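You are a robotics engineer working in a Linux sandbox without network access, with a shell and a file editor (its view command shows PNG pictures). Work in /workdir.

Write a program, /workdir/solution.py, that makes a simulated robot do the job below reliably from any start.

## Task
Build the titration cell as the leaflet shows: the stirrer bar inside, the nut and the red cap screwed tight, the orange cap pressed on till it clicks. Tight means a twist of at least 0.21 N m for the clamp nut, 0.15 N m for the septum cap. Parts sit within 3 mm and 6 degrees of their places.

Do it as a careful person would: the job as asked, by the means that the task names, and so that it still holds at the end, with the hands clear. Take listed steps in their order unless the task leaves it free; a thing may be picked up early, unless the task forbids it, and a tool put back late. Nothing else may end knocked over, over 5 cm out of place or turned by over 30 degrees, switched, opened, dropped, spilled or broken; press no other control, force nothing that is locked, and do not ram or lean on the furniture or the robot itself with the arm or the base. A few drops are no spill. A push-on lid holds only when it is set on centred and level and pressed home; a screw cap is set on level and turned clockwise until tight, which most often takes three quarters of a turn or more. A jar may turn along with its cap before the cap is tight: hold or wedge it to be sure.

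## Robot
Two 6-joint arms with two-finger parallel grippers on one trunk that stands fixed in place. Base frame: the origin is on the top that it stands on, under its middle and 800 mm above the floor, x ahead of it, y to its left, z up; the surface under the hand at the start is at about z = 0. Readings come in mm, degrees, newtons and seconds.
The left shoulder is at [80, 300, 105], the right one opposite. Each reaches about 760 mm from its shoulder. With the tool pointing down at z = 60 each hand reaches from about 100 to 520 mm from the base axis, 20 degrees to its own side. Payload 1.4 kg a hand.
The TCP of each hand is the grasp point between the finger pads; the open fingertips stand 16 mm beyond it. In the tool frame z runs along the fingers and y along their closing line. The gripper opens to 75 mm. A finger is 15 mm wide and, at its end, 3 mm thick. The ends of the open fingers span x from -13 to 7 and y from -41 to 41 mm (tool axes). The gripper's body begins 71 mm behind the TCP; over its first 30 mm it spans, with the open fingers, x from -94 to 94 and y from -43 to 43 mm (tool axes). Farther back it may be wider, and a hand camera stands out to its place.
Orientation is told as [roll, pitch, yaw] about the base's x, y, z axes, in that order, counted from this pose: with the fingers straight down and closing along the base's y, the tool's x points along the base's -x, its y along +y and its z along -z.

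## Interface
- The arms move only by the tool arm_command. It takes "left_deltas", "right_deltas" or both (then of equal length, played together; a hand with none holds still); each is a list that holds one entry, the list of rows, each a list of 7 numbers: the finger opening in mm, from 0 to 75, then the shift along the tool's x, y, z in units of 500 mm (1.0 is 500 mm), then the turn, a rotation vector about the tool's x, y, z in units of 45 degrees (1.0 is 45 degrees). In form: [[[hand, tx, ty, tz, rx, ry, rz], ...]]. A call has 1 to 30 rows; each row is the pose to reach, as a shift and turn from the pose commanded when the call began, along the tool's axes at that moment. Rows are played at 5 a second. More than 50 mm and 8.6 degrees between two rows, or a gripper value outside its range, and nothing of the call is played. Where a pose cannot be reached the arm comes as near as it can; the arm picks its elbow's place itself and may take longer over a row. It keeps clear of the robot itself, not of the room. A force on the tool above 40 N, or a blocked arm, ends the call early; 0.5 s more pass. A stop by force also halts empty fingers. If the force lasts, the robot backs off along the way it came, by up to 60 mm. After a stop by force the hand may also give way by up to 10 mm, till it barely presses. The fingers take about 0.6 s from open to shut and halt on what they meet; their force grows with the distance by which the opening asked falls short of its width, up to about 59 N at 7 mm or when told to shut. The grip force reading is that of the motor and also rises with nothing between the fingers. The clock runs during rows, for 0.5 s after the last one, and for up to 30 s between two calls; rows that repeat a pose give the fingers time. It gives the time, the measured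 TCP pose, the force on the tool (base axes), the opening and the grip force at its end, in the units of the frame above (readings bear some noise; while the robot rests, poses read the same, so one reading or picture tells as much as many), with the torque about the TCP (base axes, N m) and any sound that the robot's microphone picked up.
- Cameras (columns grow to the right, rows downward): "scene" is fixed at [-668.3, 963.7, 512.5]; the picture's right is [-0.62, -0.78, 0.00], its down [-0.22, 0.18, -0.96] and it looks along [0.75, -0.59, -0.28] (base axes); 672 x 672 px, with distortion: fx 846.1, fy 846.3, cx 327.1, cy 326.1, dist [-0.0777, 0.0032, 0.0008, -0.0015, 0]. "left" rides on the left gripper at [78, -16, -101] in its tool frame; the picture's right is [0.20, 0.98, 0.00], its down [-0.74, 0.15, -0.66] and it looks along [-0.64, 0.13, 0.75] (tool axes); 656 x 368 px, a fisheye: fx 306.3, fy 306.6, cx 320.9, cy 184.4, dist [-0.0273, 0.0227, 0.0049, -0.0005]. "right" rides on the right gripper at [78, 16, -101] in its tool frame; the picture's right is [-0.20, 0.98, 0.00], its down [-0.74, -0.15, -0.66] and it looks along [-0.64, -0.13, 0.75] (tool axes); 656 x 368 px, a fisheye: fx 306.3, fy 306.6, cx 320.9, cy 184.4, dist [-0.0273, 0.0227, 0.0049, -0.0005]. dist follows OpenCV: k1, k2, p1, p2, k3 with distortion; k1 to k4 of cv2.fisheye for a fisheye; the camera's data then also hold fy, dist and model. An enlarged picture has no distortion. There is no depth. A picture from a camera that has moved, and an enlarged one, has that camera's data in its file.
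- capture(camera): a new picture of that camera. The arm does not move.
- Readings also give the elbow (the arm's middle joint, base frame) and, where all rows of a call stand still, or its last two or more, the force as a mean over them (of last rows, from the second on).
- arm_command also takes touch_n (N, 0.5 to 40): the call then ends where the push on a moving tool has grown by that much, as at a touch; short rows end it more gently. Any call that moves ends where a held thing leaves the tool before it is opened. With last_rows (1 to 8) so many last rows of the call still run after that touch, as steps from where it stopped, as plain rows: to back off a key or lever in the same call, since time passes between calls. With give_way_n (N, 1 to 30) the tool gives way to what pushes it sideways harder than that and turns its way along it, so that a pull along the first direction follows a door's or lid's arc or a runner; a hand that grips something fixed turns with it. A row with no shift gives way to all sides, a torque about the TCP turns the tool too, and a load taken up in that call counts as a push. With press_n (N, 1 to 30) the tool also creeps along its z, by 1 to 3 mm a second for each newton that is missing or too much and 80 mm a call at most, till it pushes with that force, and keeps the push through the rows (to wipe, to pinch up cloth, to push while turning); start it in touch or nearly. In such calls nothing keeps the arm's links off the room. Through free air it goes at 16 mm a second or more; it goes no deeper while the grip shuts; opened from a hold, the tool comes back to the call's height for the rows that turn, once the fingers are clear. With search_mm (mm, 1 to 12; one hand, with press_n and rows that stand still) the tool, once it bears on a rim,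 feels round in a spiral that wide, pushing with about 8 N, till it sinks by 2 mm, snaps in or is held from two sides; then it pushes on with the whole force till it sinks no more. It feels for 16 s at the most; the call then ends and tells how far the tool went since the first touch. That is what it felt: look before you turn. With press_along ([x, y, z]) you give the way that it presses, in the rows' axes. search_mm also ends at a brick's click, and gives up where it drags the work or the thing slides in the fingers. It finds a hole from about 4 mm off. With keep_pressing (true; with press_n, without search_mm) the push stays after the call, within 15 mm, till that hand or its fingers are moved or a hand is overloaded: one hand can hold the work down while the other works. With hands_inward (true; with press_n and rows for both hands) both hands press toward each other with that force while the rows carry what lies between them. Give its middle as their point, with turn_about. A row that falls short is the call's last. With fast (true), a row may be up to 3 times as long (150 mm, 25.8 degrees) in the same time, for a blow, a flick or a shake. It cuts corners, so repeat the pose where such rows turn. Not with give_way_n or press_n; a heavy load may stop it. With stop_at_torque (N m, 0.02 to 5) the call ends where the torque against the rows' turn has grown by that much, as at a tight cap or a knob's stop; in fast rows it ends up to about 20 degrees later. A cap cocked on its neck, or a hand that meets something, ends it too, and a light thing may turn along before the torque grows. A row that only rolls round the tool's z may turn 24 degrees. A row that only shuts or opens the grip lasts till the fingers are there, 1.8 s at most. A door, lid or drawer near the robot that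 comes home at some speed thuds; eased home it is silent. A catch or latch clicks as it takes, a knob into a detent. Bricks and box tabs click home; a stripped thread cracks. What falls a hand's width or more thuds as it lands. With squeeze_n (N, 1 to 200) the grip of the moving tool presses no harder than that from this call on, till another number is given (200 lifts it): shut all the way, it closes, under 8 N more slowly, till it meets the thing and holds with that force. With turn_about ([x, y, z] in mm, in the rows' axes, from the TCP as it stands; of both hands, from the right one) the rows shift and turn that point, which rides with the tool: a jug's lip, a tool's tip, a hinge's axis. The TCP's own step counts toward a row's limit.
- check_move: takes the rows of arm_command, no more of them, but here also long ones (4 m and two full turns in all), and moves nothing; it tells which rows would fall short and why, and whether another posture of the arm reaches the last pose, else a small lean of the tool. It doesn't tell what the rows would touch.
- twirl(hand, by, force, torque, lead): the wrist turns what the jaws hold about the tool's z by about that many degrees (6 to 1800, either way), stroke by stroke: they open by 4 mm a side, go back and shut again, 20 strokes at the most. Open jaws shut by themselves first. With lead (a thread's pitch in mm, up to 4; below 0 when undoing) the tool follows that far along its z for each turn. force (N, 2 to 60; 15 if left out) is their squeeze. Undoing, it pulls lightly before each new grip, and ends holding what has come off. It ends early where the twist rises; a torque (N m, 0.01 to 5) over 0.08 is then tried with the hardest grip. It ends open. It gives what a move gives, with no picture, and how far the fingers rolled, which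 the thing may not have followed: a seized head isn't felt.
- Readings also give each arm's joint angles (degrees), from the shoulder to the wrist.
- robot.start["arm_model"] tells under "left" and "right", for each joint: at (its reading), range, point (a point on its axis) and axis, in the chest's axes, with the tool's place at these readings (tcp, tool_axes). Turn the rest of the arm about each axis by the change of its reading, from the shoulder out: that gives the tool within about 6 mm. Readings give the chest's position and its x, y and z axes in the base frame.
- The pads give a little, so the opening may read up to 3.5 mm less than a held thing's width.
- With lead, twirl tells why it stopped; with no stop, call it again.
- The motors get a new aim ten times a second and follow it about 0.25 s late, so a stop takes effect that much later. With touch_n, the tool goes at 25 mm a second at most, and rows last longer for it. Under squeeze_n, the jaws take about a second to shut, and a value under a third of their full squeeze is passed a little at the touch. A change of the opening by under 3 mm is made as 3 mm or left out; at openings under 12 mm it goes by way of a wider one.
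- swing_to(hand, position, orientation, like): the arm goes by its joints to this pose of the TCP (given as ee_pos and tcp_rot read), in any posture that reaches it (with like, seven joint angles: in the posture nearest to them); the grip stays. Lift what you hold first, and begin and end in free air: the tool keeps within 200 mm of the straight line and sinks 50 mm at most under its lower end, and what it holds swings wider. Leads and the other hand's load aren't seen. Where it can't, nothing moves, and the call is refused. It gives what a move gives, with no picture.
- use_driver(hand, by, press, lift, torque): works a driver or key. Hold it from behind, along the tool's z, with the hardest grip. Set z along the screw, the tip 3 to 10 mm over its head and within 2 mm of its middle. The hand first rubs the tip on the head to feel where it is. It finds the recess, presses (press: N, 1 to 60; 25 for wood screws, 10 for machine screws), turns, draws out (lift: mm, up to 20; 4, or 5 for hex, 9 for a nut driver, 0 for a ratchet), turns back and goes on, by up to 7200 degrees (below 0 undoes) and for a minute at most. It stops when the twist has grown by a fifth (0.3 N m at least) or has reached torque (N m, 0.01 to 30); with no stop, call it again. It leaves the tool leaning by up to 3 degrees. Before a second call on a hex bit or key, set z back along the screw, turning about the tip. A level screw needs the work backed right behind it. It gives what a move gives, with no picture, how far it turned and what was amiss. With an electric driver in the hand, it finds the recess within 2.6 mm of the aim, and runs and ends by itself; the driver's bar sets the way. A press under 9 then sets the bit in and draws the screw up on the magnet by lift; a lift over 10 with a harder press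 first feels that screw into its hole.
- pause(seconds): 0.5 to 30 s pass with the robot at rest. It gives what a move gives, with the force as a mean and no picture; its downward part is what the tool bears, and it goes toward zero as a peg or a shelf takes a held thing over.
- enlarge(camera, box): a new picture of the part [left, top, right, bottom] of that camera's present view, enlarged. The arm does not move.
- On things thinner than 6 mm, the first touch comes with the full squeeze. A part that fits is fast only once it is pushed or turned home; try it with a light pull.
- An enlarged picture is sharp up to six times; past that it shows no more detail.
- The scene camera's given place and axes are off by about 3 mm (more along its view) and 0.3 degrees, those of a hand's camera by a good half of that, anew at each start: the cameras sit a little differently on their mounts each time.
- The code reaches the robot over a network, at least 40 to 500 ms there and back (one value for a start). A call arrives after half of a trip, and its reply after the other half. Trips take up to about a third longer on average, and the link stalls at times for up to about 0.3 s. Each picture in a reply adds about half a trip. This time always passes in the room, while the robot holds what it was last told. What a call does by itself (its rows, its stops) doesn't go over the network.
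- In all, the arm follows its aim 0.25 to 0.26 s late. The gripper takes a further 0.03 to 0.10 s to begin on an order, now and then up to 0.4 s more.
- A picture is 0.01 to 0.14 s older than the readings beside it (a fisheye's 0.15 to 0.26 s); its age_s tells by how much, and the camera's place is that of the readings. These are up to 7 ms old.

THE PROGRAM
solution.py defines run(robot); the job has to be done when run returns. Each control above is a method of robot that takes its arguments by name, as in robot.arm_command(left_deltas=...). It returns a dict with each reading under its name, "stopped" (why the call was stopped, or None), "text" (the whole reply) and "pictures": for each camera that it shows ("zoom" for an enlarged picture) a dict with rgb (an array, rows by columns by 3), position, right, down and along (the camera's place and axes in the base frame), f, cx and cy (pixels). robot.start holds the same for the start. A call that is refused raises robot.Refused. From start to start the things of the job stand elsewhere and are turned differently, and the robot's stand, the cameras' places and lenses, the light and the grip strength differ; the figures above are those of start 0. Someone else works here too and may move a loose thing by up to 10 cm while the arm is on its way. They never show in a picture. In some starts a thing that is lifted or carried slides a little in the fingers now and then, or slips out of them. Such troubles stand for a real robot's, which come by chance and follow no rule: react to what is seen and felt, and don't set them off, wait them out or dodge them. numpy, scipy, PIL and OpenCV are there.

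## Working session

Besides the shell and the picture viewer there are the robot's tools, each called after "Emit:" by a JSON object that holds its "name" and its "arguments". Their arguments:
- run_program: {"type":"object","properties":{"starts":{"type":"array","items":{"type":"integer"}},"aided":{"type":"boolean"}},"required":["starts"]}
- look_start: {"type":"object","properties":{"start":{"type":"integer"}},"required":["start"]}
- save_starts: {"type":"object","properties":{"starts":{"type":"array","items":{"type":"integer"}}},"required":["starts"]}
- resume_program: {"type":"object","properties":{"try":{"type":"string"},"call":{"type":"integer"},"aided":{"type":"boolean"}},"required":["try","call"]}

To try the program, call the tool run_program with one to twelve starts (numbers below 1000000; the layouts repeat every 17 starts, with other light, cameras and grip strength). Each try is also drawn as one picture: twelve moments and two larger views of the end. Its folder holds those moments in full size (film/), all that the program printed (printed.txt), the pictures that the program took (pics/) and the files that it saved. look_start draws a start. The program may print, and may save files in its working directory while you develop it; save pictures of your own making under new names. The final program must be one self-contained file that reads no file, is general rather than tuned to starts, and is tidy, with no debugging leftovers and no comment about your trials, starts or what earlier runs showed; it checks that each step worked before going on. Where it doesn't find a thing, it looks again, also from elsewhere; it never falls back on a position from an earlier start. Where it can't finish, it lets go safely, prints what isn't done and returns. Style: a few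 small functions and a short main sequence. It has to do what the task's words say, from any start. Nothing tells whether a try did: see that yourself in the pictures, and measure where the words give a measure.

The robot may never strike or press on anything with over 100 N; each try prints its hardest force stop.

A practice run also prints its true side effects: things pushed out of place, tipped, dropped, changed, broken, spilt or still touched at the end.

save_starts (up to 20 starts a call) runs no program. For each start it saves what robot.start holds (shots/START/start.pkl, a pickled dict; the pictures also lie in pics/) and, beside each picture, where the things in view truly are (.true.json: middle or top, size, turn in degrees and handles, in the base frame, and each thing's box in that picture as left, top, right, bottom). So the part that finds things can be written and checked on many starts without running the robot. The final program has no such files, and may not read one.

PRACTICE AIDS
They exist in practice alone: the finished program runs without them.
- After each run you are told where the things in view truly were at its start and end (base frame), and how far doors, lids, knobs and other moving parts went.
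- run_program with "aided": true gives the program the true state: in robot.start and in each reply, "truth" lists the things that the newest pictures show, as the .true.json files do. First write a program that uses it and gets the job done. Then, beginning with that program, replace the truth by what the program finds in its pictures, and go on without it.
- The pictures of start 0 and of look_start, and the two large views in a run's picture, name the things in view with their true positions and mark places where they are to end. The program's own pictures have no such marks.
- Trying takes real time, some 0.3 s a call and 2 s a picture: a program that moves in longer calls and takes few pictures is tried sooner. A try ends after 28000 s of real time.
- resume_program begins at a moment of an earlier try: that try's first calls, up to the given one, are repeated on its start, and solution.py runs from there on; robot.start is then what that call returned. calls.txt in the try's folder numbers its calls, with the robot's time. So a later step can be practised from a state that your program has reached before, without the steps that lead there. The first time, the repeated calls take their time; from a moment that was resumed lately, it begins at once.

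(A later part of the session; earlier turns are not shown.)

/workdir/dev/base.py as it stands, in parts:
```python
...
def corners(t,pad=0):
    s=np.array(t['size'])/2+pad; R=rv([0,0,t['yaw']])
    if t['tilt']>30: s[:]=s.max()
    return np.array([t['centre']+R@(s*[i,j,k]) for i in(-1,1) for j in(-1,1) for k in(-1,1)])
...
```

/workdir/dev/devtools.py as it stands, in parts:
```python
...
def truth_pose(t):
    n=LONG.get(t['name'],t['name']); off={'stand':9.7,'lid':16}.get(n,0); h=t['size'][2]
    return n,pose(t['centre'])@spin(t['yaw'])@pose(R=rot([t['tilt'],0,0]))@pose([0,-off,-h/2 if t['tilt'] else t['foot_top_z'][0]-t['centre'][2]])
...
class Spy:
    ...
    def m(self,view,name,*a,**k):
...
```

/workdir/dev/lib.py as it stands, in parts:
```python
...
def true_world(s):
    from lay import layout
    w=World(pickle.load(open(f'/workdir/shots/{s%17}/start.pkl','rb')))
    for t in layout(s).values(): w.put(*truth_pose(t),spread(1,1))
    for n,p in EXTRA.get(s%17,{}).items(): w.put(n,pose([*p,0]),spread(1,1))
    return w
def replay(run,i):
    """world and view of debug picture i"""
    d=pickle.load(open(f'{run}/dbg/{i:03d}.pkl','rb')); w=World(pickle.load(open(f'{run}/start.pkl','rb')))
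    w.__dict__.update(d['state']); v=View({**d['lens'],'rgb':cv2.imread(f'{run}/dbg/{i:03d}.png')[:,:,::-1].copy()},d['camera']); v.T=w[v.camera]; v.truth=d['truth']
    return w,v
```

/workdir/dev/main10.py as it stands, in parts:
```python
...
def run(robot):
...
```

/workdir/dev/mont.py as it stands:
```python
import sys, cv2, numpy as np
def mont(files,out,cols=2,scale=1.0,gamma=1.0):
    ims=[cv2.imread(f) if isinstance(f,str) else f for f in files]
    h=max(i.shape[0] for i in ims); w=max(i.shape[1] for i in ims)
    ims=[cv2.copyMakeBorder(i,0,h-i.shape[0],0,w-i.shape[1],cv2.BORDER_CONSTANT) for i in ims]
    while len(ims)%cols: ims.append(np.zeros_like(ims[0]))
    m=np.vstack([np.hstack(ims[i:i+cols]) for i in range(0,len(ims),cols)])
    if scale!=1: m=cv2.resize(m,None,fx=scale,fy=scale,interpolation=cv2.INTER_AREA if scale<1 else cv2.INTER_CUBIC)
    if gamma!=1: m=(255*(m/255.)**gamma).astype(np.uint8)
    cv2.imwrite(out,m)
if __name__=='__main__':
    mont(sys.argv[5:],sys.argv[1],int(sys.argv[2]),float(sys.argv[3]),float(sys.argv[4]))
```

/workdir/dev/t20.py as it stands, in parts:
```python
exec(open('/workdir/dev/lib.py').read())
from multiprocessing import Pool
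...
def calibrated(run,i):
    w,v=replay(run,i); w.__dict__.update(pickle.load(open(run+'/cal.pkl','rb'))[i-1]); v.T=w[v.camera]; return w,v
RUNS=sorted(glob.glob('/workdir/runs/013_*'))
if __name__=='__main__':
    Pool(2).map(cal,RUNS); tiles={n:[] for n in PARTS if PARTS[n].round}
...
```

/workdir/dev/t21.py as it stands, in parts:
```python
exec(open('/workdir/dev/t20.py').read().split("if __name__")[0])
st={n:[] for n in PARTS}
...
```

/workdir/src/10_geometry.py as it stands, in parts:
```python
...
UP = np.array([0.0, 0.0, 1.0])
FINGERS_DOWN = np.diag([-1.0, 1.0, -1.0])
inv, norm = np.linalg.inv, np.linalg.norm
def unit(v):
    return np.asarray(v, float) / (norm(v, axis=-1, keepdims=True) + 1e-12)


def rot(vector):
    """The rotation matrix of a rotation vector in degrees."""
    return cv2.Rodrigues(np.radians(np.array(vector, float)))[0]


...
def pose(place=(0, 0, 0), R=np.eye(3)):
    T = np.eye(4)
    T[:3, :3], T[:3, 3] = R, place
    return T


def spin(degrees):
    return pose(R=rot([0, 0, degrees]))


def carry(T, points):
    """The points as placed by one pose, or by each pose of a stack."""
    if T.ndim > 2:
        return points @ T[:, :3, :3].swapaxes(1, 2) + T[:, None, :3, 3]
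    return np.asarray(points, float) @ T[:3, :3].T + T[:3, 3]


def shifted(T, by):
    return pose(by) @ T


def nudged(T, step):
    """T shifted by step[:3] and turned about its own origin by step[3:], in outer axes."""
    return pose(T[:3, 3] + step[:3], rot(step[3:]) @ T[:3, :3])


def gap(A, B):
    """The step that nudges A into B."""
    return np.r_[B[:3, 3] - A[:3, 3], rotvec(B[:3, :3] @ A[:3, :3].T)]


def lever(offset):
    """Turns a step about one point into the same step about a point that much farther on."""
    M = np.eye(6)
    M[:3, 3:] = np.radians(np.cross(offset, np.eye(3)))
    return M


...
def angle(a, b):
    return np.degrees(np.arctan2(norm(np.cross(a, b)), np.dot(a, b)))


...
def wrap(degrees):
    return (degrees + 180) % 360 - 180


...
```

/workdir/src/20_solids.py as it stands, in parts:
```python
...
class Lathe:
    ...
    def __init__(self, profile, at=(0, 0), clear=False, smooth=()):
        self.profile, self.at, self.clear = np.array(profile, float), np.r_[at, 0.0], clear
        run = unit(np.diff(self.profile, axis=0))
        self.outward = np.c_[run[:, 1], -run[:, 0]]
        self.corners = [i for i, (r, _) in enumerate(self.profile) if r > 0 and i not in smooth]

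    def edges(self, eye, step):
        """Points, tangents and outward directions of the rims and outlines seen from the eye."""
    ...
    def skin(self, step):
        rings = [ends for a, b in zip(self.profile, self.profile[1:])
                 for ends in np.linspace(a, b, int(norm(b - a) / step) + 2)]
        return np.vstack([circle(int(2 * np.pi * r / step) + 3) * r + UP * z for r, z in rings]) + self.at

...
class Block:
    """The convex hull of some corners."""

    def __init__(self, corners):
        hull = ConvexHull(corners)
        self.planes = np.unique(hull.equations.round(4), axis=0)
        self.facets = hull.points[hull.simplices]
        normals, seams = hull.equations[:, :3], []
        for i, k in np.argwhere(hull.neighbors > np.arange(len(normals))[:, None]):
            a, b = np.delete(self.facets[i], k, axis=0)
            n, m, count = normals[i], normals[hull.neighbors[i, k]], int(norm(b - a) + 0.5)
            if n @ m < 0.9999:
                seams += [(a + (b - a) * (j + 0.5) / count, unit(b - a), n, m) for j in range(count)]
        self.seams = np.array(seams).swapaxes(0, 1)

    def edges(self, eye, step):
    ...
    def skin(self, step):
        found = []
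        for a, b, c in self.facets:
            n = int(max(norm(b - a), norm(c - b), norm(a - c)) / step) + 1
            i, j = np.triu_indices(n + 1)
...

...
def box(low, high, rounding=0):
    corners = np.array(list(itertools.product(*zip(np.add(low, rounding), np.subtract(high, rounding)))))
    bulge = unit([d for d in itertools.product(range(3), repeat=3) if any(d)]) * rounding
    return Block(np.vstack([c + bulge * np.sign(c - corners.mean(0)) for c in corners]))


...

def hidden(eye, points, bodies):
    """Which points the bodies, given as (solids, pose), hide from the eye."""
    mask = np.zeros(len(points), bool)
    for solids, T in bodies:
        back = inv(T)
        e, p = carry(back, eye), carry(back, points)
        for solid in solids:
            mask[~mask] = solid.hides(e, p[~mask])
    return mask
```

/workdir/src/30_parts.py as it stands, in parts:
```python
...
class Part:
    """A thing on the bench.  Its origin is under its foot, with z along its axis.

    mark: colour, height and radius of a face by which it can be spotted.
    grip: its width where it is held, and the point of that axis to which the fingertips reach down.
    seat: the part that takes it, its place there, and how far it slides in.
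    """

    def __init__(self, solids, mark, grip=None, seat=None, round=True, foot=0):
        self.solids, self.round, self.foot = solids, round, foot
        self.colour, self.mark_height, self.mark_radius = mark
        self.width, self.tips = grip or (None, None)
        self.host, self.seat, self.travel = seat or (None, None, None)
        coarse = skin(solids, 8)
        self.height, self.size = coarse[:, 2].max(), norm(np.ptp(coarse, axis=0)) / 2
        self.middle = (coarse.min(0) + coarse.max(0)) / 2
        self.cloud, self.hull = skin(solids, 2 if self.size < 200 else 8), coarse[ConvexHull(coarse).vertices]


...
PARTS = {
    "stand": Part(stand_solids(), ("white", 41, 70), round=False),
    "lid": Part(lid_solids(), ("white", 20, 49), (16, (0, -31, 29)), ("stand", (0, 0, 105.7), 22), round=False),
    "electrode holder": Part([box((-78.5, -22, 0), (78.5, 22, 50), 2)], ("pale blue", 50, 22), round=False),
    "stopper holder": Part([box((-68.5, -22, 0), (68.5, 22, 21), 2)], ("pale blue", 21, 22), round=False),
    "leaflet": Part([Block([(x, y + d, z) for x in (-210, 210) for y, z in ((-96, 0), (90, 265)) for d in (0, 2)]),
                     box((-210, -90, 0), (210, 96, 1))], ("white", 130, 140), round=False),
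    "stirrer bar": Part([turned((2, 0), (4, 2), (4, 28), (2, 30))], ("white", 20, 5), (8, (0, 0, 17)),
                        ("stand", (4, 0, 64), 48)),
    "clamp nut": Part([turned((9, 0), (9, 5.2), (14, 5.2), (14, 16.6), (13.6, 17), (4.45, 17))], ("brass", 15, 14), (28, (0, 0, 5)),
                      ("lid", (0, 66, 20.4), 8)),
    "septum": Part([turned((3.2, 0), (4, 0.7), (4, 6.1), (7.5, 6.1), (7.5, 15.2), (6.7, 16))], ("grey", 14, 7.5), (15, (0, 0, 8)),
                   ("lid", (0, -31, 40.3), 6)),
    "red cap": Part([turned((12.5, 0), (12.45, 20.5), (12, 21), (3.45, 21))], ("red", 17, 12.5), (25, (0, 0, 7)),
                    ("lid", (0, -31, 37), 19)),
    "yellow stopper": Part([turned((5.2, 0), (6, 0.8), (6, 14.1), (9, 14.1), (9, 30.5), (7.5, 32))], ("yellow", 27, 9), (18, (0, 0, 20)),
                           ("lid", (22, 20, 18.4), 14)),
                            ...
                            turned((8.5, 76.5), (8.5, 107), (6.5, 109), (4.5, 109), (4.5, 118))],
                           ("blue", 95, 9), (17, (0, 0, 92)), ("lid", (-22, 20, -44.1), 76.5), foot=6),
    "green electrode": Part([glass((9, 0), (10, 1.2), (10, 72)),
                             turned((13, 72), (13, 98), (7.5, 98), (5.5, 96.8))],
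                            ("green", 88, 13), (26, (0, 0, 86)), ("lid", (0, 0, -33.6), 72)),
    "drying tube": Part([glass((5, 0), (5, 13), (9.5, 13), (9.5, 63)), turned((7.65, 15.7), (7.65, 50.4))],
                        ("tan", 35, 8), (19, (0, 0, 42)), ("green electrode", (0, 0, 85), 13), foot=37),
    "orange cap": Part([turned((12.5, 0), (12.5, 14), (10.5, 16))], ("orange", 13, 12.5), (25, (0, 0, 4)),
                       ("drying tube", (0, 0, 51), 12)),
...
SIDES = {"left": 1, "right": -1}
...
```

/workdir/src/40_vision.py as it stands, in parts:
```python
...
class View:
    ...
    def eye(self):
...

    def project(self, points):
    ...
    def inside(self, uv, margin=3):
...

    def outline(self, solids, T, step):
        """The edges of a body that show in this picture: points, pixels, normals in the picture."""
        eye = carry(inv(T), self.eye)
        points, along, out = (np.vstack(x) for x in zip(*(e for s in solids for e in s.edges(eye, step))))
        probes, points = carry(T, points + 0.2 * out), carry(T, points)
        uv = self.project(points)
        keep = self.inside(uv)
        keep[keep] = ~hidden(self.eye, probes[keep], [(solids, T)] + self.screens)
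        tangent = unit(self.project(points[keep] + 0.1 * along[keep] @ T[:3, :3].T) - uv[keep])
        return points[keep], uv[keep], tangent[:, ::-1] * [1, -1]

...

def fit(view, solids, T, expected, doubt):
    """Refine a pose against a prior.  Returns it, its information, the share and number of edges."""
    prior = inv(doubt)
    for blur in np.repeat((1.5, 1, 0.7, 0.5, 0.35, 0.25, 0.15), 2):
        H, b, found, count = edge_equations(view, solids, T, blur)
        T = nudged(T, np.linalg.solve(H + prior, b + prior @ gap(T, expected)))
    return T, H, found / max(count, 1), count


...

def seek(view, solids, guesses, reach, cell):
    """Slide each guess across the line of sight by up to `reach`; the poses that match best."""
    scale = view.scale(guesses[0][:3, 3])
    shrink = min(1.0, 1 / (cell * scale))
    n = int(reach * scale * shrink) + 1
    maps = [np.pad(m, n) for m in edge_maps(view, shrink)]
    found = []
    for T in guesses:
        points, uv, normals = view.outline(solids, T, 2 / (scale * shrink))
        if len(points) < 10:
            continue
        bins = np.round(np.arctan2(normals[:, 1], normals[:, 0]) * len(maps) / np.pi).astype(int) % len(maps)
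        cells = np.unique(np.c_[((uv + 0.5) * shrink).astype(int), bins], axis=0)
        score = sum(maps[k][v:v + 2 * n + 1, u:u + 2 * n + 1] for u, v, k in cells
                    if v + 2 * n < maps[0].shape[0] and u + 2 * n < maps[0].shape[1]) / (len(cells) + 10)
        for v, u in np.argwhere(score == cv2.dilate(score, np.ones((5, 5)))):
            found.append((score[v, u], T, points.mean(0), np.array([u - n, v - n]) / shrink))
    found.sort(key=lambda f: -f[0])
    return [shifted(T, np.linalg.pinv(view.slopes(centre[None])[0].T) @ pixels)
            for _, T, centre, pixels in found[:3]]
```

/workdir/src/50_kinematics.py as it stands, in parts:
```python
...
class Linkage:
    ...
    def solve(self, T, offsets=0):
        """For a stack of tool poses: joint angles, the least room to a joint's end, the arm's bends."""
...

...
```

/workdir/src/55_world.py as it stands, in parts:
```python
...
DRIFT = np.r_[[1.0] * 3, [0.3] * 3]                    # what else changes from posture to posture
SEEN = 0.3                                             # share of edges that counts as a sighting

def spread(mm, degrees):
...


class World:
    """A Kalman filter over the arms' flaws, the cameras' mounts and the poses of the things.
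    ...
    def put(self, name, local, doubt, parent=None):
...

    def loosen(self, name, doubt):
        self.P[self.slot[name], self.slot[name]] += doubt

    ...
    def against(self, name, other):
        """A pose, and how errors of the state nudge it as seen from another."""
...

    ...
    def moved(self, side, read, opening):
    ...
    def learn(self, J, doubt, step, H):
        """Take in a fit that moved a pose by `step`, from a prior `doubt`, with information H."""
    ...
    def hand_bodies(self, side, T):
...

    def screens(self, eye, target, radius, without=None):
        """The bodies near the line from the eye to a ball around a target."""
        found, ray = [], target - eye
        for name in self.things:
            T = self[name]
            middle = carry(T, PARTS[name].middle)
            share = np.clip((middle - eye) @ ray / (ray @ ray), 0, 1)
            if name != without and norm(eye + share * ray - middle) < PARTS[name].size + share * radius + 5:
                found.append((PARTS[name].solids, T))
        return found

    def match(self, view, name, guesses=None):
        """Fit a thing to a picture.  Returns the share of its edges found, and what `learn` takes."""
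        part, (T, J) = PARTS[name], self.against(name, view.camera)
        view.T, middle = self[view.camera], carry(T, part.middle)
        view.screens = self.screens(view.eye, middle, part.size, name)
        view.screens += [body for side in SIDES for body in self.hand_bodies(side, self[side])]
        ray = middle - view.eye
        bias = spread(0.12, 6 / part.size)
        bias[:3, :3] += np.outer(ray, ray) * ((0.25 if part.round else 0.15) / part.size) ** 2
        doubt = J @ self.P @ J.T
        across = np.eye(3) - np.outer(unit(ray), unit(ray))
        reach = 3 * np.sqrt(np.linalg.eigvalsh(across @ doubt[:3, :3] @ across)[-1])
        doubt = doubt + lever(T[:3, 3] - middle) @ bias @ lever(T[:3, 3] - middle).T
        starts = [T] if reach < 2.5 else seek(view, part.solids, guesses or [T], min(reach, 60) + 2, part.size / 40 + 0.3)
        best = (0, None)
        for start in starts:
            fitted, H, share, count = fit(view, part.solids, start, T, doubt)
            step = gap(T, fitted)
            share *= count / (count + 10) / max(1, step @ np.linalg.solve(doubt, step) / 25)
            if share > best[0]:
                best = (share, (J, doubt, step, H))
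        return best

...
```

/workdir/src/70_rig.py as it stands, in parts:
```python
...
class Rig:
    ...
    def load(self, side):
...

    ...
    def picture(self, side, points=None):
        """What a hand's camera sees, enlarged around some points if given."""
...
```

```bash
cd /workdir; python3 - <<'EOF'
def sub(f,a,b):
    s=open(f).read(); assert a in s,(f,a); open(f,'w').write(s.replace(a,b))
f='src/40_vision.py'
sub(f,'''def fit(view, solids, T, expected, doubt):''','''def fit(view, solids, T, expected, doubt, coarse):''')
sub(f,'''    for blur in np.repeat((1.5, 1, 0.7, 0.5, 0.35, 0.25, 0.15), 2):
''','''    for blur in np.geomspace(coarse, 0.15, 14):
''')
f='src/55_world.py'
s=open(f).read(); s=s[:s.index('    def match(self')]+'''    def match(self, view, name, guesses=None, reach=None):
        """Fit a thing to a picture.  Returns how well it fits (0 to 1), and what `learn` takes."""
        part, (T, J) = PARTS[name], self.against(name, view.camera)
        view.T, middle = self[view.camera], carry(T, part.middle)
        view.screens = self.screens(view.eye, middle, part.size, name) + self.both_hands()
        ray, doubt = middle - view.eye, J @ self.P @ J.T
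        across = (np.eye(3) - np.outer(unit(ray), unit(ray))) @ lever(middle - T[:3, 3])[:3]
        reach = reach or min(3 * np.sqrt(np.linalg.eigvalsh(across @ doubt @ across.T)[-1]), 80)
        bias = spread(0.1 + part.size / 600, 0.1 + 6 / part.size)
        bias[:3, :3] += np.outer(ray, ray) * (0.005 + 0.15 / part.size) ** 2
        doubt = doubt + lever(T[:3, 3] - middle) @ bias @ lever(T[:3, 3] - middle).T
        cell = 0.3 + min(part.size / 40, reach / 8)
        starts = [] if guesses else [T]
        if reach > 2.5:
            starts += seek(view, part.solids, guesses or [T], reach + 2, cell)
        best = (0, None)
        for start in starts:
            fitted, H, share, count = fit(view, part.solids, start, T, doubt, max(1.3, 1.5 * cell))
            step = gap(T, fitted)
            share *= count / (count + 10) / (1 + (step @ np.linalg.solve(doubt, step) / 50) ** 2)
            if share > best[0]:
                best = (share, (J, doubt, step, H))
        return best

    def measure(self, view, name):
        """Learn from a picture of a thing, if it shows.  Where it fits badly, the filter may be too sure."""
        (share, lesson), sure = self.match(view, name), self.P.copy()
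        if share < CLEAR:
            self.unsettle(name)
            second = self.match(view, name)
            if second[0] > max(share + 0.08, FOUND):
                share, lesson = second
            else:
                self.P = sure
        if share > SEEN:
            self.learn(*lesson)
        return share > SEEN

    def unsettle(self, name):
        """Allow for a thing and both hands being some millimetres from where they are thought to be."""
        self.loosen(name, spread(3, 2.5) if self.parent[name] in SIDES or PARTS[name].round else spread(1.5, 0.7))
        for side in SIDES:
            drift = slice(self.slot[side].stop - 6, self.slot[side].stop)
            self.P[drift, drift] += np.diag(2 * DRIFT) ** 2
'''
s=s.replace('''    def screens(self''','''    def both_hands(self):
        return [body for side in SIDES for body in self.hand_bodies(side, self[side])]

    def screens(self''')
s=s.replace('''SEEN = 0.3                                             # share of edges that counts as a sighting''','''SEEN, FOUND, CLEAR = 0.35, 0.45, 0.55                  # shares of a thing's edges that fit a picture''')
s=s.replace('''    def loosen(self''','''    def forget(self, name):
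        self.local.pop(name, None)

    def loosen(self''')
open(f,'w').write(s)
EOF
cat > src/75_finding.py <<'EOF'


# ---------------------------------------------------------------- finding things

HUES = {"red": (2, 9, 0.25), "orange": (23.5, 8, 0.3), "brass": (48, 17, 0.25), "yellow": (44, 10, 0.3),
        "green": (137, 25, 0.22), "blue": (222, 7, 0.45), "pale blue": (208, 8, 0.2), "tan": (42, 20, 0.1)}
POSTS = [(10, 60), (-40, 90), (-60, 110), (-20, -90), (10, -110)]  # turret and roll of the raised hand
BULKY = [name for name in PARTS if not PARTS[name].round]


def tint(view, colour):
    """How well each pixel has a colour (0 to 1), with the picture's cast taken out."""
    cast = np.median((view.smooth + 4) / (view.smooth.mean(2, keepdims=True) + 4), axis=(0, 1))
    hue, saturation, value = cv2.split(cv2.cvtColor((view.smooth / cast / 255).astype(np.float32), cv2.COLOR_RGB2HSV))
    if colour in HUES:
        middle, width, least = HUES[colour]
        return np.exp(-(wrap(hue - middle) / width) ** 4) * np.clip((saturation - least) / 0.08 + 0.5, 0, 1)
    if colour == "white":
        strength = (value - 0.33) / 0.15
    else:
        around = cv2.medianBlur(np.uint8(np.clip(value * 255, 0, 255)), 35) / 255
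        strength = (abs(np.log((value + 0.05) / (around + 0.05))) - 0.04) / 0.25
    return np.float32(np.clip(strength, 0, 1) * np.clip((0.3 - saturation) / 0.1, 0, 1))


def covered(world, view):
    """The pixels that show the fingers or things whose places are known."""
    mask = np.zeros(view.rgb.shape[:2], np.uint8)
    for solids, T in [(PARTS[name].solids, world[name]) for name in world.things] + world.both_hands():
        for solid in solids:
            points = carry(T, solid.coarse)
            points = points[(points - view.eye) @ view.T[:3, 2] > 5]
            if len(points) > 2:
                cv2.fillConvexPoly(mask, cv2.convexHull(np.int32(view.project(points).round())), 1)
    return cv2.dilate(mask, np.ones((5, 5)))


def spots(view, part, free):
    """Directions from the camera to patches of a part's colour and size, the clearest first."""
    cell = max(2, part.mark_radius / 5)
    x, y = np.meshgrid(np.arange(-80, 680, cell), np.arange(-680, 680, cell), indexing="ij")
    places = np.dstack([x, y, np.full(x.shape, part.mark_height + part.foot)])
    uv, radius = np.float32(view.project(places)), part.mark_radius / cell
    plan, shown = (cv2.remap(np.float32(m), uv, None, cv2.INTER_LINEAR) for m in (tint(view, part.colour) * free, free))
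    middle, around = (cv2.GaussianBlur(plan, (0, 0), k * radius) for k in (0.6, 1.6))
    score = (middle - 1.3 * around) * (cv2.GaussianBlur(shown, (0, 0), 0.6 * radius) > 0.6)
    peaks = (score == cv2.dilate(score, np.ones((int(3 * radius) | 1,) * 2))) & (score > 0.06)
    peaks &= norm(places - view.eye, axis=2) < 600
    return unit(places[peaks][np.argsort(-score[peaks])] - view.eye)


def rests(name):
    """The ways in which a thing may rest, each with the doubt in its tilt and turn."""
    part = PARTS[name]
    if name == "leaflet":
        return [([spin(a) @ pose((x, 0, 0)) for a in range(-110, -69, 5) for x in (-120, 0, 120)], (0.3, 0.3, 10))]
    if not part.round:
        return [([spin(a) for a in range(0, 180 if "holder" in name else 360, 10)], (0.2, 0.2, 1000))]
    lying = pose(UP * part.width / 2, rot([0, 90, 0])) @ pose(-np.array(part.tips))
    return [([pose(UP * part.foot)], (1, 1, 1) if part.foot else (0.2, 0.2, 1)),
            ([spin(a) @ lying for a in range(0, 360, 15)], (2, 2, 1000))]


def identify(world, view, name, ray):
    """Try whether a thing lies along a ray from the camera; if it does, the world learns its pose."""
    part, found = PARTS[name], []
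    for poses, degrees in rests(name):
        marks = [carry(T, UP * part.mark_height) * (1 if part.round else UP) for T in poses]
        guesses = [shifted(T, view.eye + ray * (m[2] - view.eye[2]) / ray[2] - m) for T, m in zip(poses, marks)]
        for guess in seek(view, part.solids, guesses, 4 + part.mark_radius * 0.7, 0.3 + part.size / 50):
            ...
EOF
python3 - <<'EOF'
import re
s=open('/workdir/src/75_finding.py').read(); s=s[:s.index('def identify')]+'''def identify(world, view, name, ray):
    """Try whether a thing lies along a ray from the camera; if it does, the world learns its pose."""
    part, best = PARTS[name], (FOUND + 0.05, None)
    for poses, degrees in rests(name):
        marks = [carry(T, UP * part.mark_height) * (1 if part.round else UP) for T in poses]
        guesses = [shifted(T, view.eye + ray * (m[2] - view.eye[2]) / ray[2] - m) for T, m in zip(poses, marks)]
        view.screens = world.screens(view.eye, guesses[0][:3, 3], 2 * part.size) + world.both_hands()
        for T in seek(view, part.solids, guesses, 4 + part.mark_radius * 0.7, 0.3 + part.size / 50):
            place = view.eye + (T[:3, 3] - view.eye) * (poses[0][2, 3] - view.eye[2]) / (T[2, 3] - view.eye[2])
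            prior = name, pose(place, T[:3, :3]), spread((50, 50, 0.5 if T[2, 3] > 3 else 0.2), degrees)
            world.put(*prior)
            share, lesson = world.match(view, name, reach=2)
            world.forget(name)
            if share * view.shown(carry(T, part.cloud[::20])) > best[0]:
                best = (share, prior, lesson)
    if best[1]:
        world.put(*best[1])
        world.learn(*best[2])
    return name in world.things
'''
open('/workdir/src/75_finding.py','w').write(s)
EOF
```

```text
(no output)
```

```bash
cd /workdir; python3 - <<'EOF'
def sub(f,a,b):
    s=open(f).read(); assert a in s,(f,a); open(f,'w').write(s.replace(a,b))
f='src/55_world.py'
sub(f,'def match(self, view, name, guesses=None, reach=None):','def match(self, view, name, blur=None):')
sub(f,'reach = reach or min(','reach = min(')
sub(f,'''        starts = [] if guesses else [T]
        if reach > 2.5:
            starts += seek(view, part.solids, guesses or [T], reach + 2, cell)
''','''        starts = [T] if blur or reach < 2.5 else [T] + seek(view, part.solids, [T], reach + 2, cell)
''')
sub(f,'doubt, max(1.3, 1.5 * cell))','doubt, blur or max(1.3, 1.5 * cell))')
f='src/40_vision.py'
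sub(f,'''    def outline(self''','''    def shown(self, points):
        """The share of some points that lie in the picture with nothing in front of them."""
        return np.mean(self.inside(self.project(points)) & ~hidden(self.eye, points, self.screens))

    def outline(self''')
f='src/75_finding.py'
sub(f,'(0.2, 0.2, 1000)','(0.2, 0.2, 10)'); sub(f,'(2, 2, 1000)','(2, 2, 10)')
sub(f,'''world.match(view, name, reach=2)
            world.forget(name)
            if share * view.shown(carry(T, part.cloud[::20])) > best[0]:
''','''world.match(view, name, 1 + part.size / 25)
            world.forget(name)
            share *= min(1, view.shown(carry(T, part.cloud[::20])) / 0.55)
            if share > best[0]:
''')
sub(f,'''    for solids, T in [(PARTS[name].solids, world[name]) for name in world.things] + world.both_hands():
        for solid in solids:
            points = carry(T, solid.coarse)
''','''    for solids, T in [(PARTS[name].solids, world[name]) for name in world.things] + world.both_hands():
        for solid in solids:
            points = carry(T, solid.skin(25))
''')
open(f,'a').write('''

def scan(rig, side, names):
    """Look for the named things in a hand's present view."""
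    world, view = rig.world, rig.picture(side)
    for name in BULKY:
        if name in world.things and world.parent[name] is None and in_sight(world, view, name):
            world.measure(view, name, FOUND)
    for name in names:
        part = PARTS[name]
        view.T = world[view.camera]
        for ray in spots(view, part, 1 - covered(world, view))[:2] if name not in world.things else ():
            place = view.eye + ray * (part.mark_height + part.foot - view.eye[2]) / ray[2]
            around = place + np.vstack([np.eye(3), -np.eye(3)]) * (part.mark_height + 10)
            if identify(world, rig.picture(side, around) if part.round else view, name, ray):
                break


def in_sight(world, view, name):
    points = carry(world[name], PARTS[name].cloud[::20])
    view.T = world[view.camera]
    view.screens = world.screens(view.eye, points.mean(0), PARTS[name].size, name) + world.both_hands()
    return view.shown(points) > 0.55 and norm(points.mean(0) - view.eye) < 600
''')
f='src/55_world.py'
sub(f,'def measure(self, view, name):','def measure(self, view, name, least=SEEN):')
sub(f,'''        if share > SEEN:
            self.learn(*lesson)
        return share > SEEN''','''        if share > least:
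            self.learn(*lesson)
        return share > least''')
EOF
cat > dev/t22.py <<'EOF'
"""offline finder on the recorded survey"""
exec(open('/workdir/dev/lib.py').read())
from multiprocessing import Pool
class R:
    def picture(s,side,points=None): s.v.T=s.world[s.v.camera]; s.n+=points is not None; return s.v
def go(run):
    s=int(run.split('start')[1]); tw=true_world(s); rig=R(); rig.n=0; w=rig.world=World(pickle.load(open(run+'/start.pkl','rb'))); vs=[replay(run,i) for i in (1,2,3,4,5,7,8,9,10,11)]
    for _,v in vs:
        for n,t in v.truth.items(): tw.put(*truth_pose(t),spread(1,1))
    t0=time.time(); log=[]; _i=identify
    def ident(world,view,name,ray):
        r=_i(world,view,name,ray)
        if r: log.append('%s@%d'%(name[:5],k))
        return r
    globals()['identify']=ident
    for names,order in ((BULKY,range(10)),(list(PARTS)[::-1],range(9,-1,-1))):
        if names is not BULKY: names=sorted(PARTS,key=lambda n:PARTS[n].colour=='grey')
        for k in order:
            u,rig.v=vs[k]
            for h in SIDES: w.moved(h,u.read[h],u.opening[h])
            scan(rig,rig.v.camera.split()[0],names)
    globals()['identify']=_i; out='%d %.0fs z%d '%(s,time.time()-t0,rig.n)
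    for n in PARTS:
        if n not in w.things: out+=' MISSING:'+n; continue
        p=PARTS[n]; e=carry(w[n],p.middle)-carry(tw[n],p.middle); a=angle(w[n][:3,2],tw[n][:3,2]) if p.round else abs((gap(w[n],tw[n])[5]+90)%180-90 if 'holder' in n else gap(w[n],tw[n])[5])
        out+=' %s:%.0f'%(n[:3],norm(e)) if norm(e)<8 and a<6 else ' BAD:%s%s/%.0f'%(n,e.round(),a)
    return out+('\n   '+' '.join(log) if 'BAD' in out else '')
if __name__=='__main__':
    runs=[r for r in sorted(glob.glob('/workdir/runs/013_*')) if len(sys.argv)<2 or r[-3:] in sys.argv]
    for o in Pool(2).imap(go,runs): print(o,flush=True)
EOF
sed -i 's/("white", 20, 5), (8, (0, 0, 17))/("grey", 20, 6), (8, (0, 0, 17))/' src/30_parts.py
time OMP_NUM_THREADS=1 OPENBLAS_NUM_THREADS=1 python3 dev/t22.py
```

```text
102 27s z42  sta:0 lid:2 ele:2 BAD:stopper holder[  1. -24.  -1.]/0 BAD:leaflet[  8. -33.  -5.]/0 sti:2 BAD:clamp nut[ 340. -555.    5.]/91 sep:2 red:0 BAD:yellow stopper[ 1. -8. -0.]/0 blu:2 gre:1 MISSING:drying tube ora:4
   lid@0 leafl@0 stand@1 elect@2 stopp@8 septu@9 clamp@8 blue @8 orang@8 yello@6 red c@4 green@3 stirr@3
103 28s z32  sta:2 BAD:lid[-3.  8.  0.]/2 BAD:electrode holder[-9. 54.  0.]/1 sto:7 BAD:leaflet[32. 32. -1.]/11 BAD:stirrer bar[ 38. 865. -11.]/90 BAD:clamp nut[ 105. -595.    5.]/90 BAD:septum[-129.  255.   -0.]/90 BAD:red cap[ 228. -296.    1.]/90 BAD:yellow stopper[-77. 624.  -8.]/90 BAD:blue electrode[ 5.  6. -0.]/0 BAD:green electrode[ 5.  8. -0.]/0 BAD:drying tube[104. 412. -60.]/90 BAD:orange cap[-5.  8. -0.]/0
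   leafl@0 stand@2 lid@3 stopp@5 elect@9 clamp@9 green@9 septu@9 blue @8 dryin@8 yello@7 red c@6 orang@4 stirr@0
104 34s z42  BAD:stand[ 5. 15. -0.]/1 BAD:lid[-11.  11.   0.]/0 BAD:electrode holder[-123.   22.   -3.]/1 BAD:stopper holder[-49. -13.   1.]/1 BAD:leaflet[   8. -457.    0.]/4 BAD:stirrer bar[ -85. -159.  -11.]/90 BAD:clamp nut[ 174. -337.   -0.]/0 BAD:septum[-59. -14.  -0.]/90 BAD:red cap[-2. 12. -0.]/0 BAD:yellow stopper[ -6. 429.  -0.]/0 MISSING:blue electrode BAD:green electrode[-35.  35.   0.]/0 BAD:drying tube[12. 18. -0.]/0 BAD:orange cap[142. 277.   4.]/90
   lid@0 stand@1 leafl@1 elect@2 stopp@6 green@9 septu@8 yello@7 clamp@6 stirr@6 red c@4 orang@4 dryin@2
105 39s z20  MISSING:stand BAD:lid[15.  2.  0.]/3 BAD:electrode holder[-130.   74.   -0.]/13 BAD:stopper holder[268. 154.  -0.]/42 BAD:leaflet[162.  80.  -0.]/6 sti:5 BAD:clamp nut[ 273. -403.    5.]/90 sep:7 BAD:red cap[25. -5. -0.]/0 BAD:yellow stopper[246. 353.  -0.]/0 BAD:blue electrode[ 7. -5. -0.]/1 BAD:green electrode[26. -5. -0.]/0 BAD:drying tube[210. 632. -60.]/90 BAD:orange cap[ 236. -153.    4.]/90
   leafl@0 stopp@2 elect@5 lid@6 clamp@9 blue @9 stirr@9 red c@8 septu@8 green@7 dryin@7 orang@7 yello@6
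106 29s z47  BAD:stand[ 16. -15.   0.]/90 BAD:lid[10. -0.  0.]/1 BAD:electrode holder[-2. 64.  0.]/0 BAD:stopper holder[ 24. 203.   0.]/2 BAD:leaflet[15. 40. -0.]/0 BAD:stirrer bar[195. 248. -11.]/90 BAD:clamp nut[ 215. -400.    5.]/91 BAD:septum[308. 331.  -0.]/90 BAD:red cap[11.  1. -0.]/0 BAD:yellow stopper[ 1. -6. -1.]/177 BAD:blue electrode[ 7. -5. -0.]/0 BAD:green electrode[ 8. -4. -0.]/0 BAD:drying tube[204. 434.  -0.]/0 BAD:orange cap[ 2. -8. -0.]/0
   leafl@0 lid@1 stopp@1 stand@2 elect@2 clamp@9 yello@9 orang@9 blue @8 green@8 stirr@7 red c@4 septu@3 dryin@2
107 20s z27  BAD:stand[11.  7. -0.]/3 lid:5 BAD:electrode holder[-159.  -36.    0.]/30 BAD:stopper holder[132. 335.   0.]/79 BAD:leaflet[ 43. 359.   0.]/2 BAD:stirrer bar[443. 343. -11.]/90 BAD:clamp nut[ 71. -14.   5.]/90 BAD:septum[23. -2. -0.]/0 BAD:red cap[-5. -2.  1.]/90 BAD:yellow stopper[-58.  12.  -8.]/90 BAD:blue electrode[20. 11. -0.]/1 BAD:green electrode[12.  4. -0.]/0 BAD:drying tube[261. 485. -60.]/90 ora:1
   lid@1 stopp@1 stand@2 leafl@4 elect@6 clamp@9 yello@9 blue @9 green@9 septu@9 red c@8 dryin@6 stirr@6 orang@4
109 24s z27  sta:2 lid:3 BAD:electrode holder[ -3. -24.   0.]/1 BAD:stopper holder[163. 129.  -2.]/1 BAD:leaflet[ -19. -382.    1.]/2 BAD:stirrer bar[347. 195. -11.]/90 BAD:clamp nut[-117. -401.    5.]/90 BAD:septum[ 86. 327.  -0.]/90 red:6 BAD:yellow stopper[-19.   8.  -0.]/0 MISSING:blue electrode BAD:green electrode[-19.  18. -36.]/90 BAD:drying tube[171. 470. -60.]/90 BAD:orange cap[ 8. -3. -0.]/0
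   stand@1 lid@1 elect@1 stopp@1 leafl@1 clamp@9 green@8 yello@7 dryin@7 septu@7 red c@4 orang@4 stirr@4
110 25s z30  sta:7 lid:4 BAD:electrode holder[-1. 24.  0.]/1 BAD:stopper holder[-8. -9.  0.]/2 BAD:leaflet[ -29. -431.    0.]/0 BAD:stirrer bar[134. 472. -11.]/90 BAD:clamp nut[-214. -522.    5.]/91 BAD:septum[-10.  -7.   0.]/0 BAD:red cap[ 8. -4. -0.]/0 BAD:yellow stopper[362. 308.  -8.]/90 MISSING:blue electrode gre:7 BAD:drying tube[255. 549. -60.]/90 ora:6
   stand@1 lid@1 elect@2 stopp@5 leafl@6 clamp@9 green@9 septu@9 orang@8 yello@7 dryin@7 red c@4 stirr@3
111 24s z17  BAD:stand[ 3. -9. -0.]/1 lid:6 BAD:electrode holder[-129.  165.   -0.]/82 BAD:stopper holder[ -3. -28.  -0.]/1 BAD:leaflet[72. 46. -0.]/3 BAD:stirrer bar[301. 233. -11.]/90 BAD:clamp nut[  4. -14.  -0.]/0 sep:8 BAD:red cap[ 193. -234.    1.]/90 BAD:yellow stopper[133. 656.  -8.]/90 BAD:blue electrode[ -0. -11.  -0.]/0 BAD:green electrode[  4. -12.  -0.]/0 BAD:drying tube[-1. -9. -0.]/0 ora:5
   leafl@0 elect@2 stopp@5 lid@6 stand@8 blue @9 dryin@9 orang@9 septu@9 clamp@8 green@8 red c@7 yello@7 stirr@6
112 25s z32  sta:6 lid:4 BAD:electrode holder[-93.  -4.  -0.]/15 BAD:stopper holder[150. 235.   0.]/28 BAD:leaflet[ 213. -397.   -0.]/2 sti:2 BAD:clamp nut[ -38. -100.    5.]/91 BAD:septum[11. -5. -0.]/0 BAD:red cap[-8.  4. -0.]/0 BAD:yellow stopper[301. 277.  -0.]/0 BAD:blue electrode[10.  4. -0.]/0 gre:3 BAD:drying tube[15. -0. -0.]/0 ora:1
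   lid@1 stopp@1 stand@2 elect@7 leafl@8 blue @9 clamp@8 orang@8 stirr@8 yello@7 green@7 dryin@6 septu@6 red c@4
113 24s z22  BAD:stand[-12.  -0.  -0.]/1 BAD:lid[-9. -4. -0.]/1 BAD:electrode holder[-234.  270.   -0.]/85 BAD:stopper holder[-13. -14.   0.]/1 BAD:leaflet[68. 24.  2.]/7 BAD:stirrer bar[ 89. 190. -11.]/90 BAD:clamp nut[  57. -166.    5.]/91 BAD:septum[118. 121.  -0.]/90 BAD:red cap[-13.  -4.  -0.]/0 BAD:yellow stopper[116. 172.  -8.]/90 BAD:blue electrode[-11.   6.  -0.]/1 BAD:green electrode[-9. -1. -0.]/0 BAD:drying tube[191. 407. -60.]/90 BAD:orange cap[-9. -4. -0.]/0
   leafl@0 lid@2 elect@2 stopp@5 stand@6 orang@9 stirr@9 septu@9 clamp@8 red c@8 green@7 yello@6 dryin@6 blue @5
116 26s z41  BAD:stand[ 2. 11. -0.]/2 BAD:lid[-7.  8.  0.]/1 BAD:electrode holder[ -6. -43.   0.]/1 sto:7 BAD:leaflet[112.  37.  -1.]/6 BAD:stirrer bar[137. -38. -11.]/90 BAD:clamp nut[-7. 12. -0.]/0 BAD:septum[ 65. 525.  -0.]/90 BAD:red cap[-3. 12. -0.]/0 BAD:yellow stopper[114. 518.  -8.]/90 BAD:blue electrode[ 5.  9. -0.]/0 BAD:green electrode[ 6.  7. -0.]/0 BAD:drying tube[ 8.  9. -0.]/0 ora:2
   lid@0 leafl@0 stand@1 stopp@2 elect@8 green@9 orang@8 blue @7 stirr@6 clamp@4 red c@4 yello@4 septu@4 dryin@2
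real	2m47.955s
user	5m14.490s
sys	0m10.692s
```

```bash
cd /workdir; python3 - <<'EOF'
def sub(f,a,b):
    s=open(f).read(); assert a in s,(f,a); open(f,'w').write(s.replace(a,b))
f='src/30_parts.py'
sub(f,'    mark: colour, height and radius of a face by which it can be spotted.','    mark: the colour by which it is spotted, and between which heights it has it.')
sub(f,'''        self.colour, self.mark_height, self.mark_radius = mark
''','')
sub(f,'''coarse[ConvexHull(coarse).vertices]
''','''corners(coarse)
        self.colour, low, high = mark
        paint = skin([solid for solid in solids if not solid.clear], 2 if self.size < 200 else 8)
        self.paint = corners(paint[(paint[:, 2] >= low) & (paint[:, 2] <= high)])
        self.mark = (self.paint.min(0) + self.paint.max(0)) / 2
        self.mark_radius = np.sqrt(np.sort(np.ptp(self.paint, axis=0))[1:].prod()) / 2
''')
for a,b in [('("white", 41, 70)','("white", 0, 41)'),('("white", 20, 49)','("white", 0, 21)'),('("pale blue", 50, 22)','("pale blue", 0, 50)'),('("pale blue", 21, 22)','("pale blue", 0, 21)'),
  ('("white", 130, 140)','("white", 2, 265)'),('("grey", 20, 6)','("grey", 10, 30)'),('("brass", 15, 14)','("brass", 5, 17)'),('("grey", 14, 7.5)','("grey", 6, 16)'),('("red", 17, 12.5)','("red", 0, 21)'),
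  ('("yellow", 27, 9)','("yellow", 14, 32)'),('("blue", 95, 9)','("blue", 76, 109)'),('("green", 88, 13)','("green", 72, 98)'),('("tan", 35, 8)','("tan", 15, 51)'),('("orange", 13, 12.5)','("orange", 0, 16)')]: sub(f,a,b)
f='src/20_solids.py'
sub(f,'''    def __init__(self, corners):
        hull = ConvexHull(corners)
''','''    clear = False

    def __init__(self, points):
        hull = ConvexHull(points)
''')
sub(f,'The convex hull of some corners.','The convex hull of some points.')
sub(f,'''    corners = np.array(list(itertools.product(*zip(np.add(low, rounding), np.subtract(high, rounding)))))''','''    inner = np.array(list(itertools.product(*zip(np.add(low, rounding), np.subtract(high, rounding)))))''')
sub(f,'np.sign(c - corners.mean(0)) for c in corners','np.sign(c - inner.mean(0)) for c in inner')
sub(f,'''def hidden(''','''def corners(points):
    return points[ConvexHull(points).vertices]


def hidden(''')
s=open('src/75_finding.py').read()
a=s.index('def covered'); b=s.index('def rests')
s=s[:a]+'''def silhouette(view, clouds):
    """The pixels within the outline of any of some convex clouds."""
    mask = np.zeros(view.rgb.shape[:2], np.uint8)
    for points in clouds:
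        points = points[(points - view.eye) @ view.T[:3, 2] > 5]
        if len(points) > 2:
            cv2.fillConvexPoly(mask, cv2.convexHull(np.int32(np.clip(view.project(points), -9e3, 9e3).round())), 1)
    return mask


def pieces(bodies):
    return [carry(T, solid.rough) for solids, T in bodies for solid in solids]


def uncovered(world, view):
    """The pixels that show neither the fingers nor a thing whose place is known."""
    bodies = [(PARTS[name].solids, world[name]) for name in world.things] + world.both_hands()
    return 1 - cv2.dilate(silhouette(view, pieces(bodies)), np.ones((5, 5)))


def spots(view, part, paint, free):
    """Directions from the camera to patches of a part's colour and size, the clearest first."""
    cell = max(2, part.mark_radius / 5)
    x, y = np.meshgrid(np.arange(-80, 680, cell), np.arange(-680, 680, cell), indexing="ij")
    places = np.dstack([x, y, np.full(x.shape, part.mark[2] + part.foot)])
    uv, radius = np.float32(view.project(places)), part.mark_radius / cell
    plan, shown = (cv2.remap(np.float32(m), uv, None, cv2.INTER_LINEAR) for m in (paint * free, free))
    middle, around = (cv2.GaussianBlur(plan, (0, 0), k * radius) for k in (0.6, 1.6))
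    score = (middle - 1.3 * around) * (cv2.GaussianBlur(shown, (0, 0), 0.6 * radius) > 0.6)
    peaks = (score == cv2.dilate(score, np.ones((int(2 * radius) | 1,) * 2))) & (score > 0.06)
    peaks &= norm(places - view.eye, axis=2) < 600
    return unit(places[peaks][np.argsort(-score[peaks])] - view.eye)


def likeness(view, part, T, paint, free):
    """How well a part's colour fills its outline and stays inside it (at most 1)."""
    inside = silhouette(view, [carry(T, part.paint)])
    rest = silhouette(view, pieces([(part.solids[1:] if not part.round else [], T)]))
    width = int(0.2 * np.sqrt(inside.sum())) + 1
    around = cv2.dilate(inside, np.ones((2 * width + 1,) * 2)) * (1 - inside) * silhouette(view, [BENCH])
    counted = free * (1 - rest)
    score = ((2 * paint - 1) * inside * counted).sum() - (paint * around * counted).sum()
    return score / ((inside * counted).sum() + 20)


'''+s[b:]
a=s.index('def identify'); b=s.index('def in_sight')
s=s[:a]+'''def identify(world, view, name, ray):
    """Try whether a thing lies along a ray from the camera; if it does, the world learns its pose."""
    part, best = PARTS[name], (0, None)
    paint, free = tint(view, part.colour), uncovered(world, view)
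    for poses, degrees in rests(name):
        marks = [carry(T, part.mark) * (UP if name == "leaflet" else 1) for T in poses]
        guesses = [shifted(T, view.eye + ray * (m[2] - view.eye[2]) / ray[2] - m) for T, m in zip(poses, marks)]
        view.screens = world.screens(view.eye, guesses[0][:3, 3], 2 * part.size) + world.both_hands()
        for T in seek(view, part.solids, guesses, 4 + part.mark_radius * 0.7, 0.3 + part.size / 50, 6):
            place = view.eye + (T[:3, 3] - view.eye) * (poses[0][2, 3] - view.eye[2]) / (T[2, 3] - view.eye[2])
            prior = name, pose(place, T[:3, :3]), spread((50, 50, 0.5 if place[2] > 3 else 0.2), degrees)
            world.put(*prior)
            share, lesson = world.match(view, name, 1 + part.size / 25)
            world.forget(name)
            if share > FOUND:
                T = nudged(prior[1], lesson[2])
                colour = likeness(view, part, T, paint, free) if part.colour != "grey" else share
                shown = view.shown(carry(T, part.cloud[::20]))
                LOG.append((name, share, colour, shown, T))
                if min(colour - 0.4, shown - 0.6) > 0 and share + colour > max(best[0], 1.15):
                    best = (share + colour, prior, lesson)
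    if best[1]:
        world.put(*best[1])
        world.learn(*best[2])
    return name in world.things


LOG = []


def scan(rig, side, names):
    """Look for the named things in a hand's present view."""
    world, view = rig.world, rig.picture(side)
    for name in ANCHORS:
        if name in world.things and world.parent[name] is None and in_sight(world, view, name):
            world.measure(view, name, CLEAR)
    for name in [name for name in names if name not in world.things]:
        part, view.T = PARTS[name], world[view.camera]
        for ray in spots(view, part, tint(view, part.colour), uncovered(world, view))[:2]:
            place = view.eye + ray * (part.mark[2] + part.foot - view.eye[2]) / ray[2]
            around = place + np.vstack([np.eye(3), -np.eye(3)]) * (norm(part.hull - part.mark, axis=1).max() + 10)
            if identify(world, view if name == "leaflet" else rig.picture(side, around), name, ray):
                break


'''+s[b:]
s=s.replace('''BULKY = [name for name in PARTS if not PARTS[name].round]''','''ANCHORS = ["lid", "stand"]
BULKY = [name for name in PARTS if not PARTS[name].round]
BENCH = np.array([(x, y, 0.0) for x in np.linspace(-80, 640, 25) for y in np.linspace(-680, 680, 45)])''')
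open('src/75_finding.py','w').write(s)
f='src/40_vision.py'
sub(f,'def seek(view, solids, guesses, reach, cell):','def seek(view, solids, guesses, reach, cell, count=3):'); sub(f,'found[:3]','found[:count]')
f='src/20_solids.py'
sub(f,'''i not in smooth]
''','''i not in smooth]
        self.rough = self.skin(max(2, self.profile[:, 0].max() / 4))
''')
sub(f,'''        self.seams = np.array(seams).swapaxes(0, 1)
''','''        self.seams, self.rough = np.array(seams).swapaxes(0, 1), skin([self], 15)
''')
sub('src/75_finding.py','np.vstack([np.eye(3), -np.eye(3)])','STAR'); sub('src/60_planning.py','np.vstack([np.eye(3), -np.eye(3)])','STAR')
sub('src/10_geometry.py','FINGERS_DOWN =','STAR = np.vstack([np.eye(3), -np.eye(3)])\nFINGERS_DOWN =')
EOF
cat > dev/t23.py <<'EOF'
"""scores of true and false hypotheses for the bulky things in wide survey pictures"""
exec(open('/workdir/dev/t20.py').read().split("if __name__")[0])
def go(run):
    out=[]
    for i in (1,2,3,4,5,7,8,9,10,11):
        if '107' in run and i>6: continue
        w,v=calibrated(run,i); true={n:w[n] for n in w.things}
        for n in BULKY:
            for m in true:
                if m not in ANCHORS or n in ANCHORS: w.forget(m)
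                else: w.put(m,true[m],spread(1,1))
            p=PARTS[n]; v.T=w[v.camera]
            for ray in spots(v,p,tint(v,p.colour),uncovered(w,v))[:2]:
                LOG.clear(); P=w.P.copy(); u=__import__('copy').deepcopy(w); identify(u,v,n,ray)
                if LOG:
                    _,a,b,c,T=max(LOG,key=lambda x:x[1]+x[2]-(x[3]<.6)); g=gap(T,true[n]); ok=norm(g[:3])<12 and abs((g[5]+90)%180-90 if 'hold' in n else g[5])<6
                    out.append((run[-3:],i,n,ok,a,b,c))
    return out
if __name__=='__main__':
    R=sum(Pool(2).map(go,RUNS),[]); pickle.dump(R,open('/tmp/R.pkl','wb'))
    for n in BULKY:
        for ok in(True,False):
            x=sorted([r for r in R if r[2]==n and r[3]==ok and r[6]>.6],key=lambda r:-r[4]-r[5]); print(n,ok,len(x),len({r[0] for r in x}),' '.join('%d/%d'%(r[4]*100,r[5]*100) for r in (x[::max(1,len(x)//12)]+x[-1:] if ok else x[:8])))
EOF
time OMP_NUM_THREADS=1 OPENBLAS_NUM_THREADS=1 python3 dev/t23.py
```

```text
stand True 31 12 77/85 71/83 71/80 71/70 70/63 79/47 78/42 75/42 64/46 77/24 65/25 70/16 74/7 72/1 79/-9 64/-1 64/-1
stand False 3 3 48/55 47/9 48/6
lid True 26 10 71/89 74/81 67/85 72/78 67/82 68/78 67/75 68/71 73/61 67/62 67/54 64/36 62/8 66/0
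lid False 2 2 45/-75 46/-238
electrode holder True 23 11 78/85 80/81 81/80 77/82 80/79 75/81 70/84 72/81 71/81 71/77 72/76 72/75 73/73 73/68 80/61 68/69 71/66 56/79 78/56 81/52 63/46 64/39 54/34 54/34
electrode holder False 36 11 59/86 60/72 58/68 47/77 51/72 50/66 64/49 59/54
stopper holder True 35 11 87/90 85/89 83/90 84/88 83/90 83/88 83/89 83/86 81/86 79/86 73/89 75/85 80/72 78/68 58/84 59/81 57/74 48/24 48/24
stopper holder False 44 11 69/71 59/74 57/69 52/72 55/66 55/63 72/45 56/56
leaflet True 2 2 63/64 57/58 57/58
leaflet False 48 12 73/90 52/86 69/67 69/62 60/68 74/51 54/70 50/73
real	4m22.898s
user	7m48.890s
sys	0m1.924s
```

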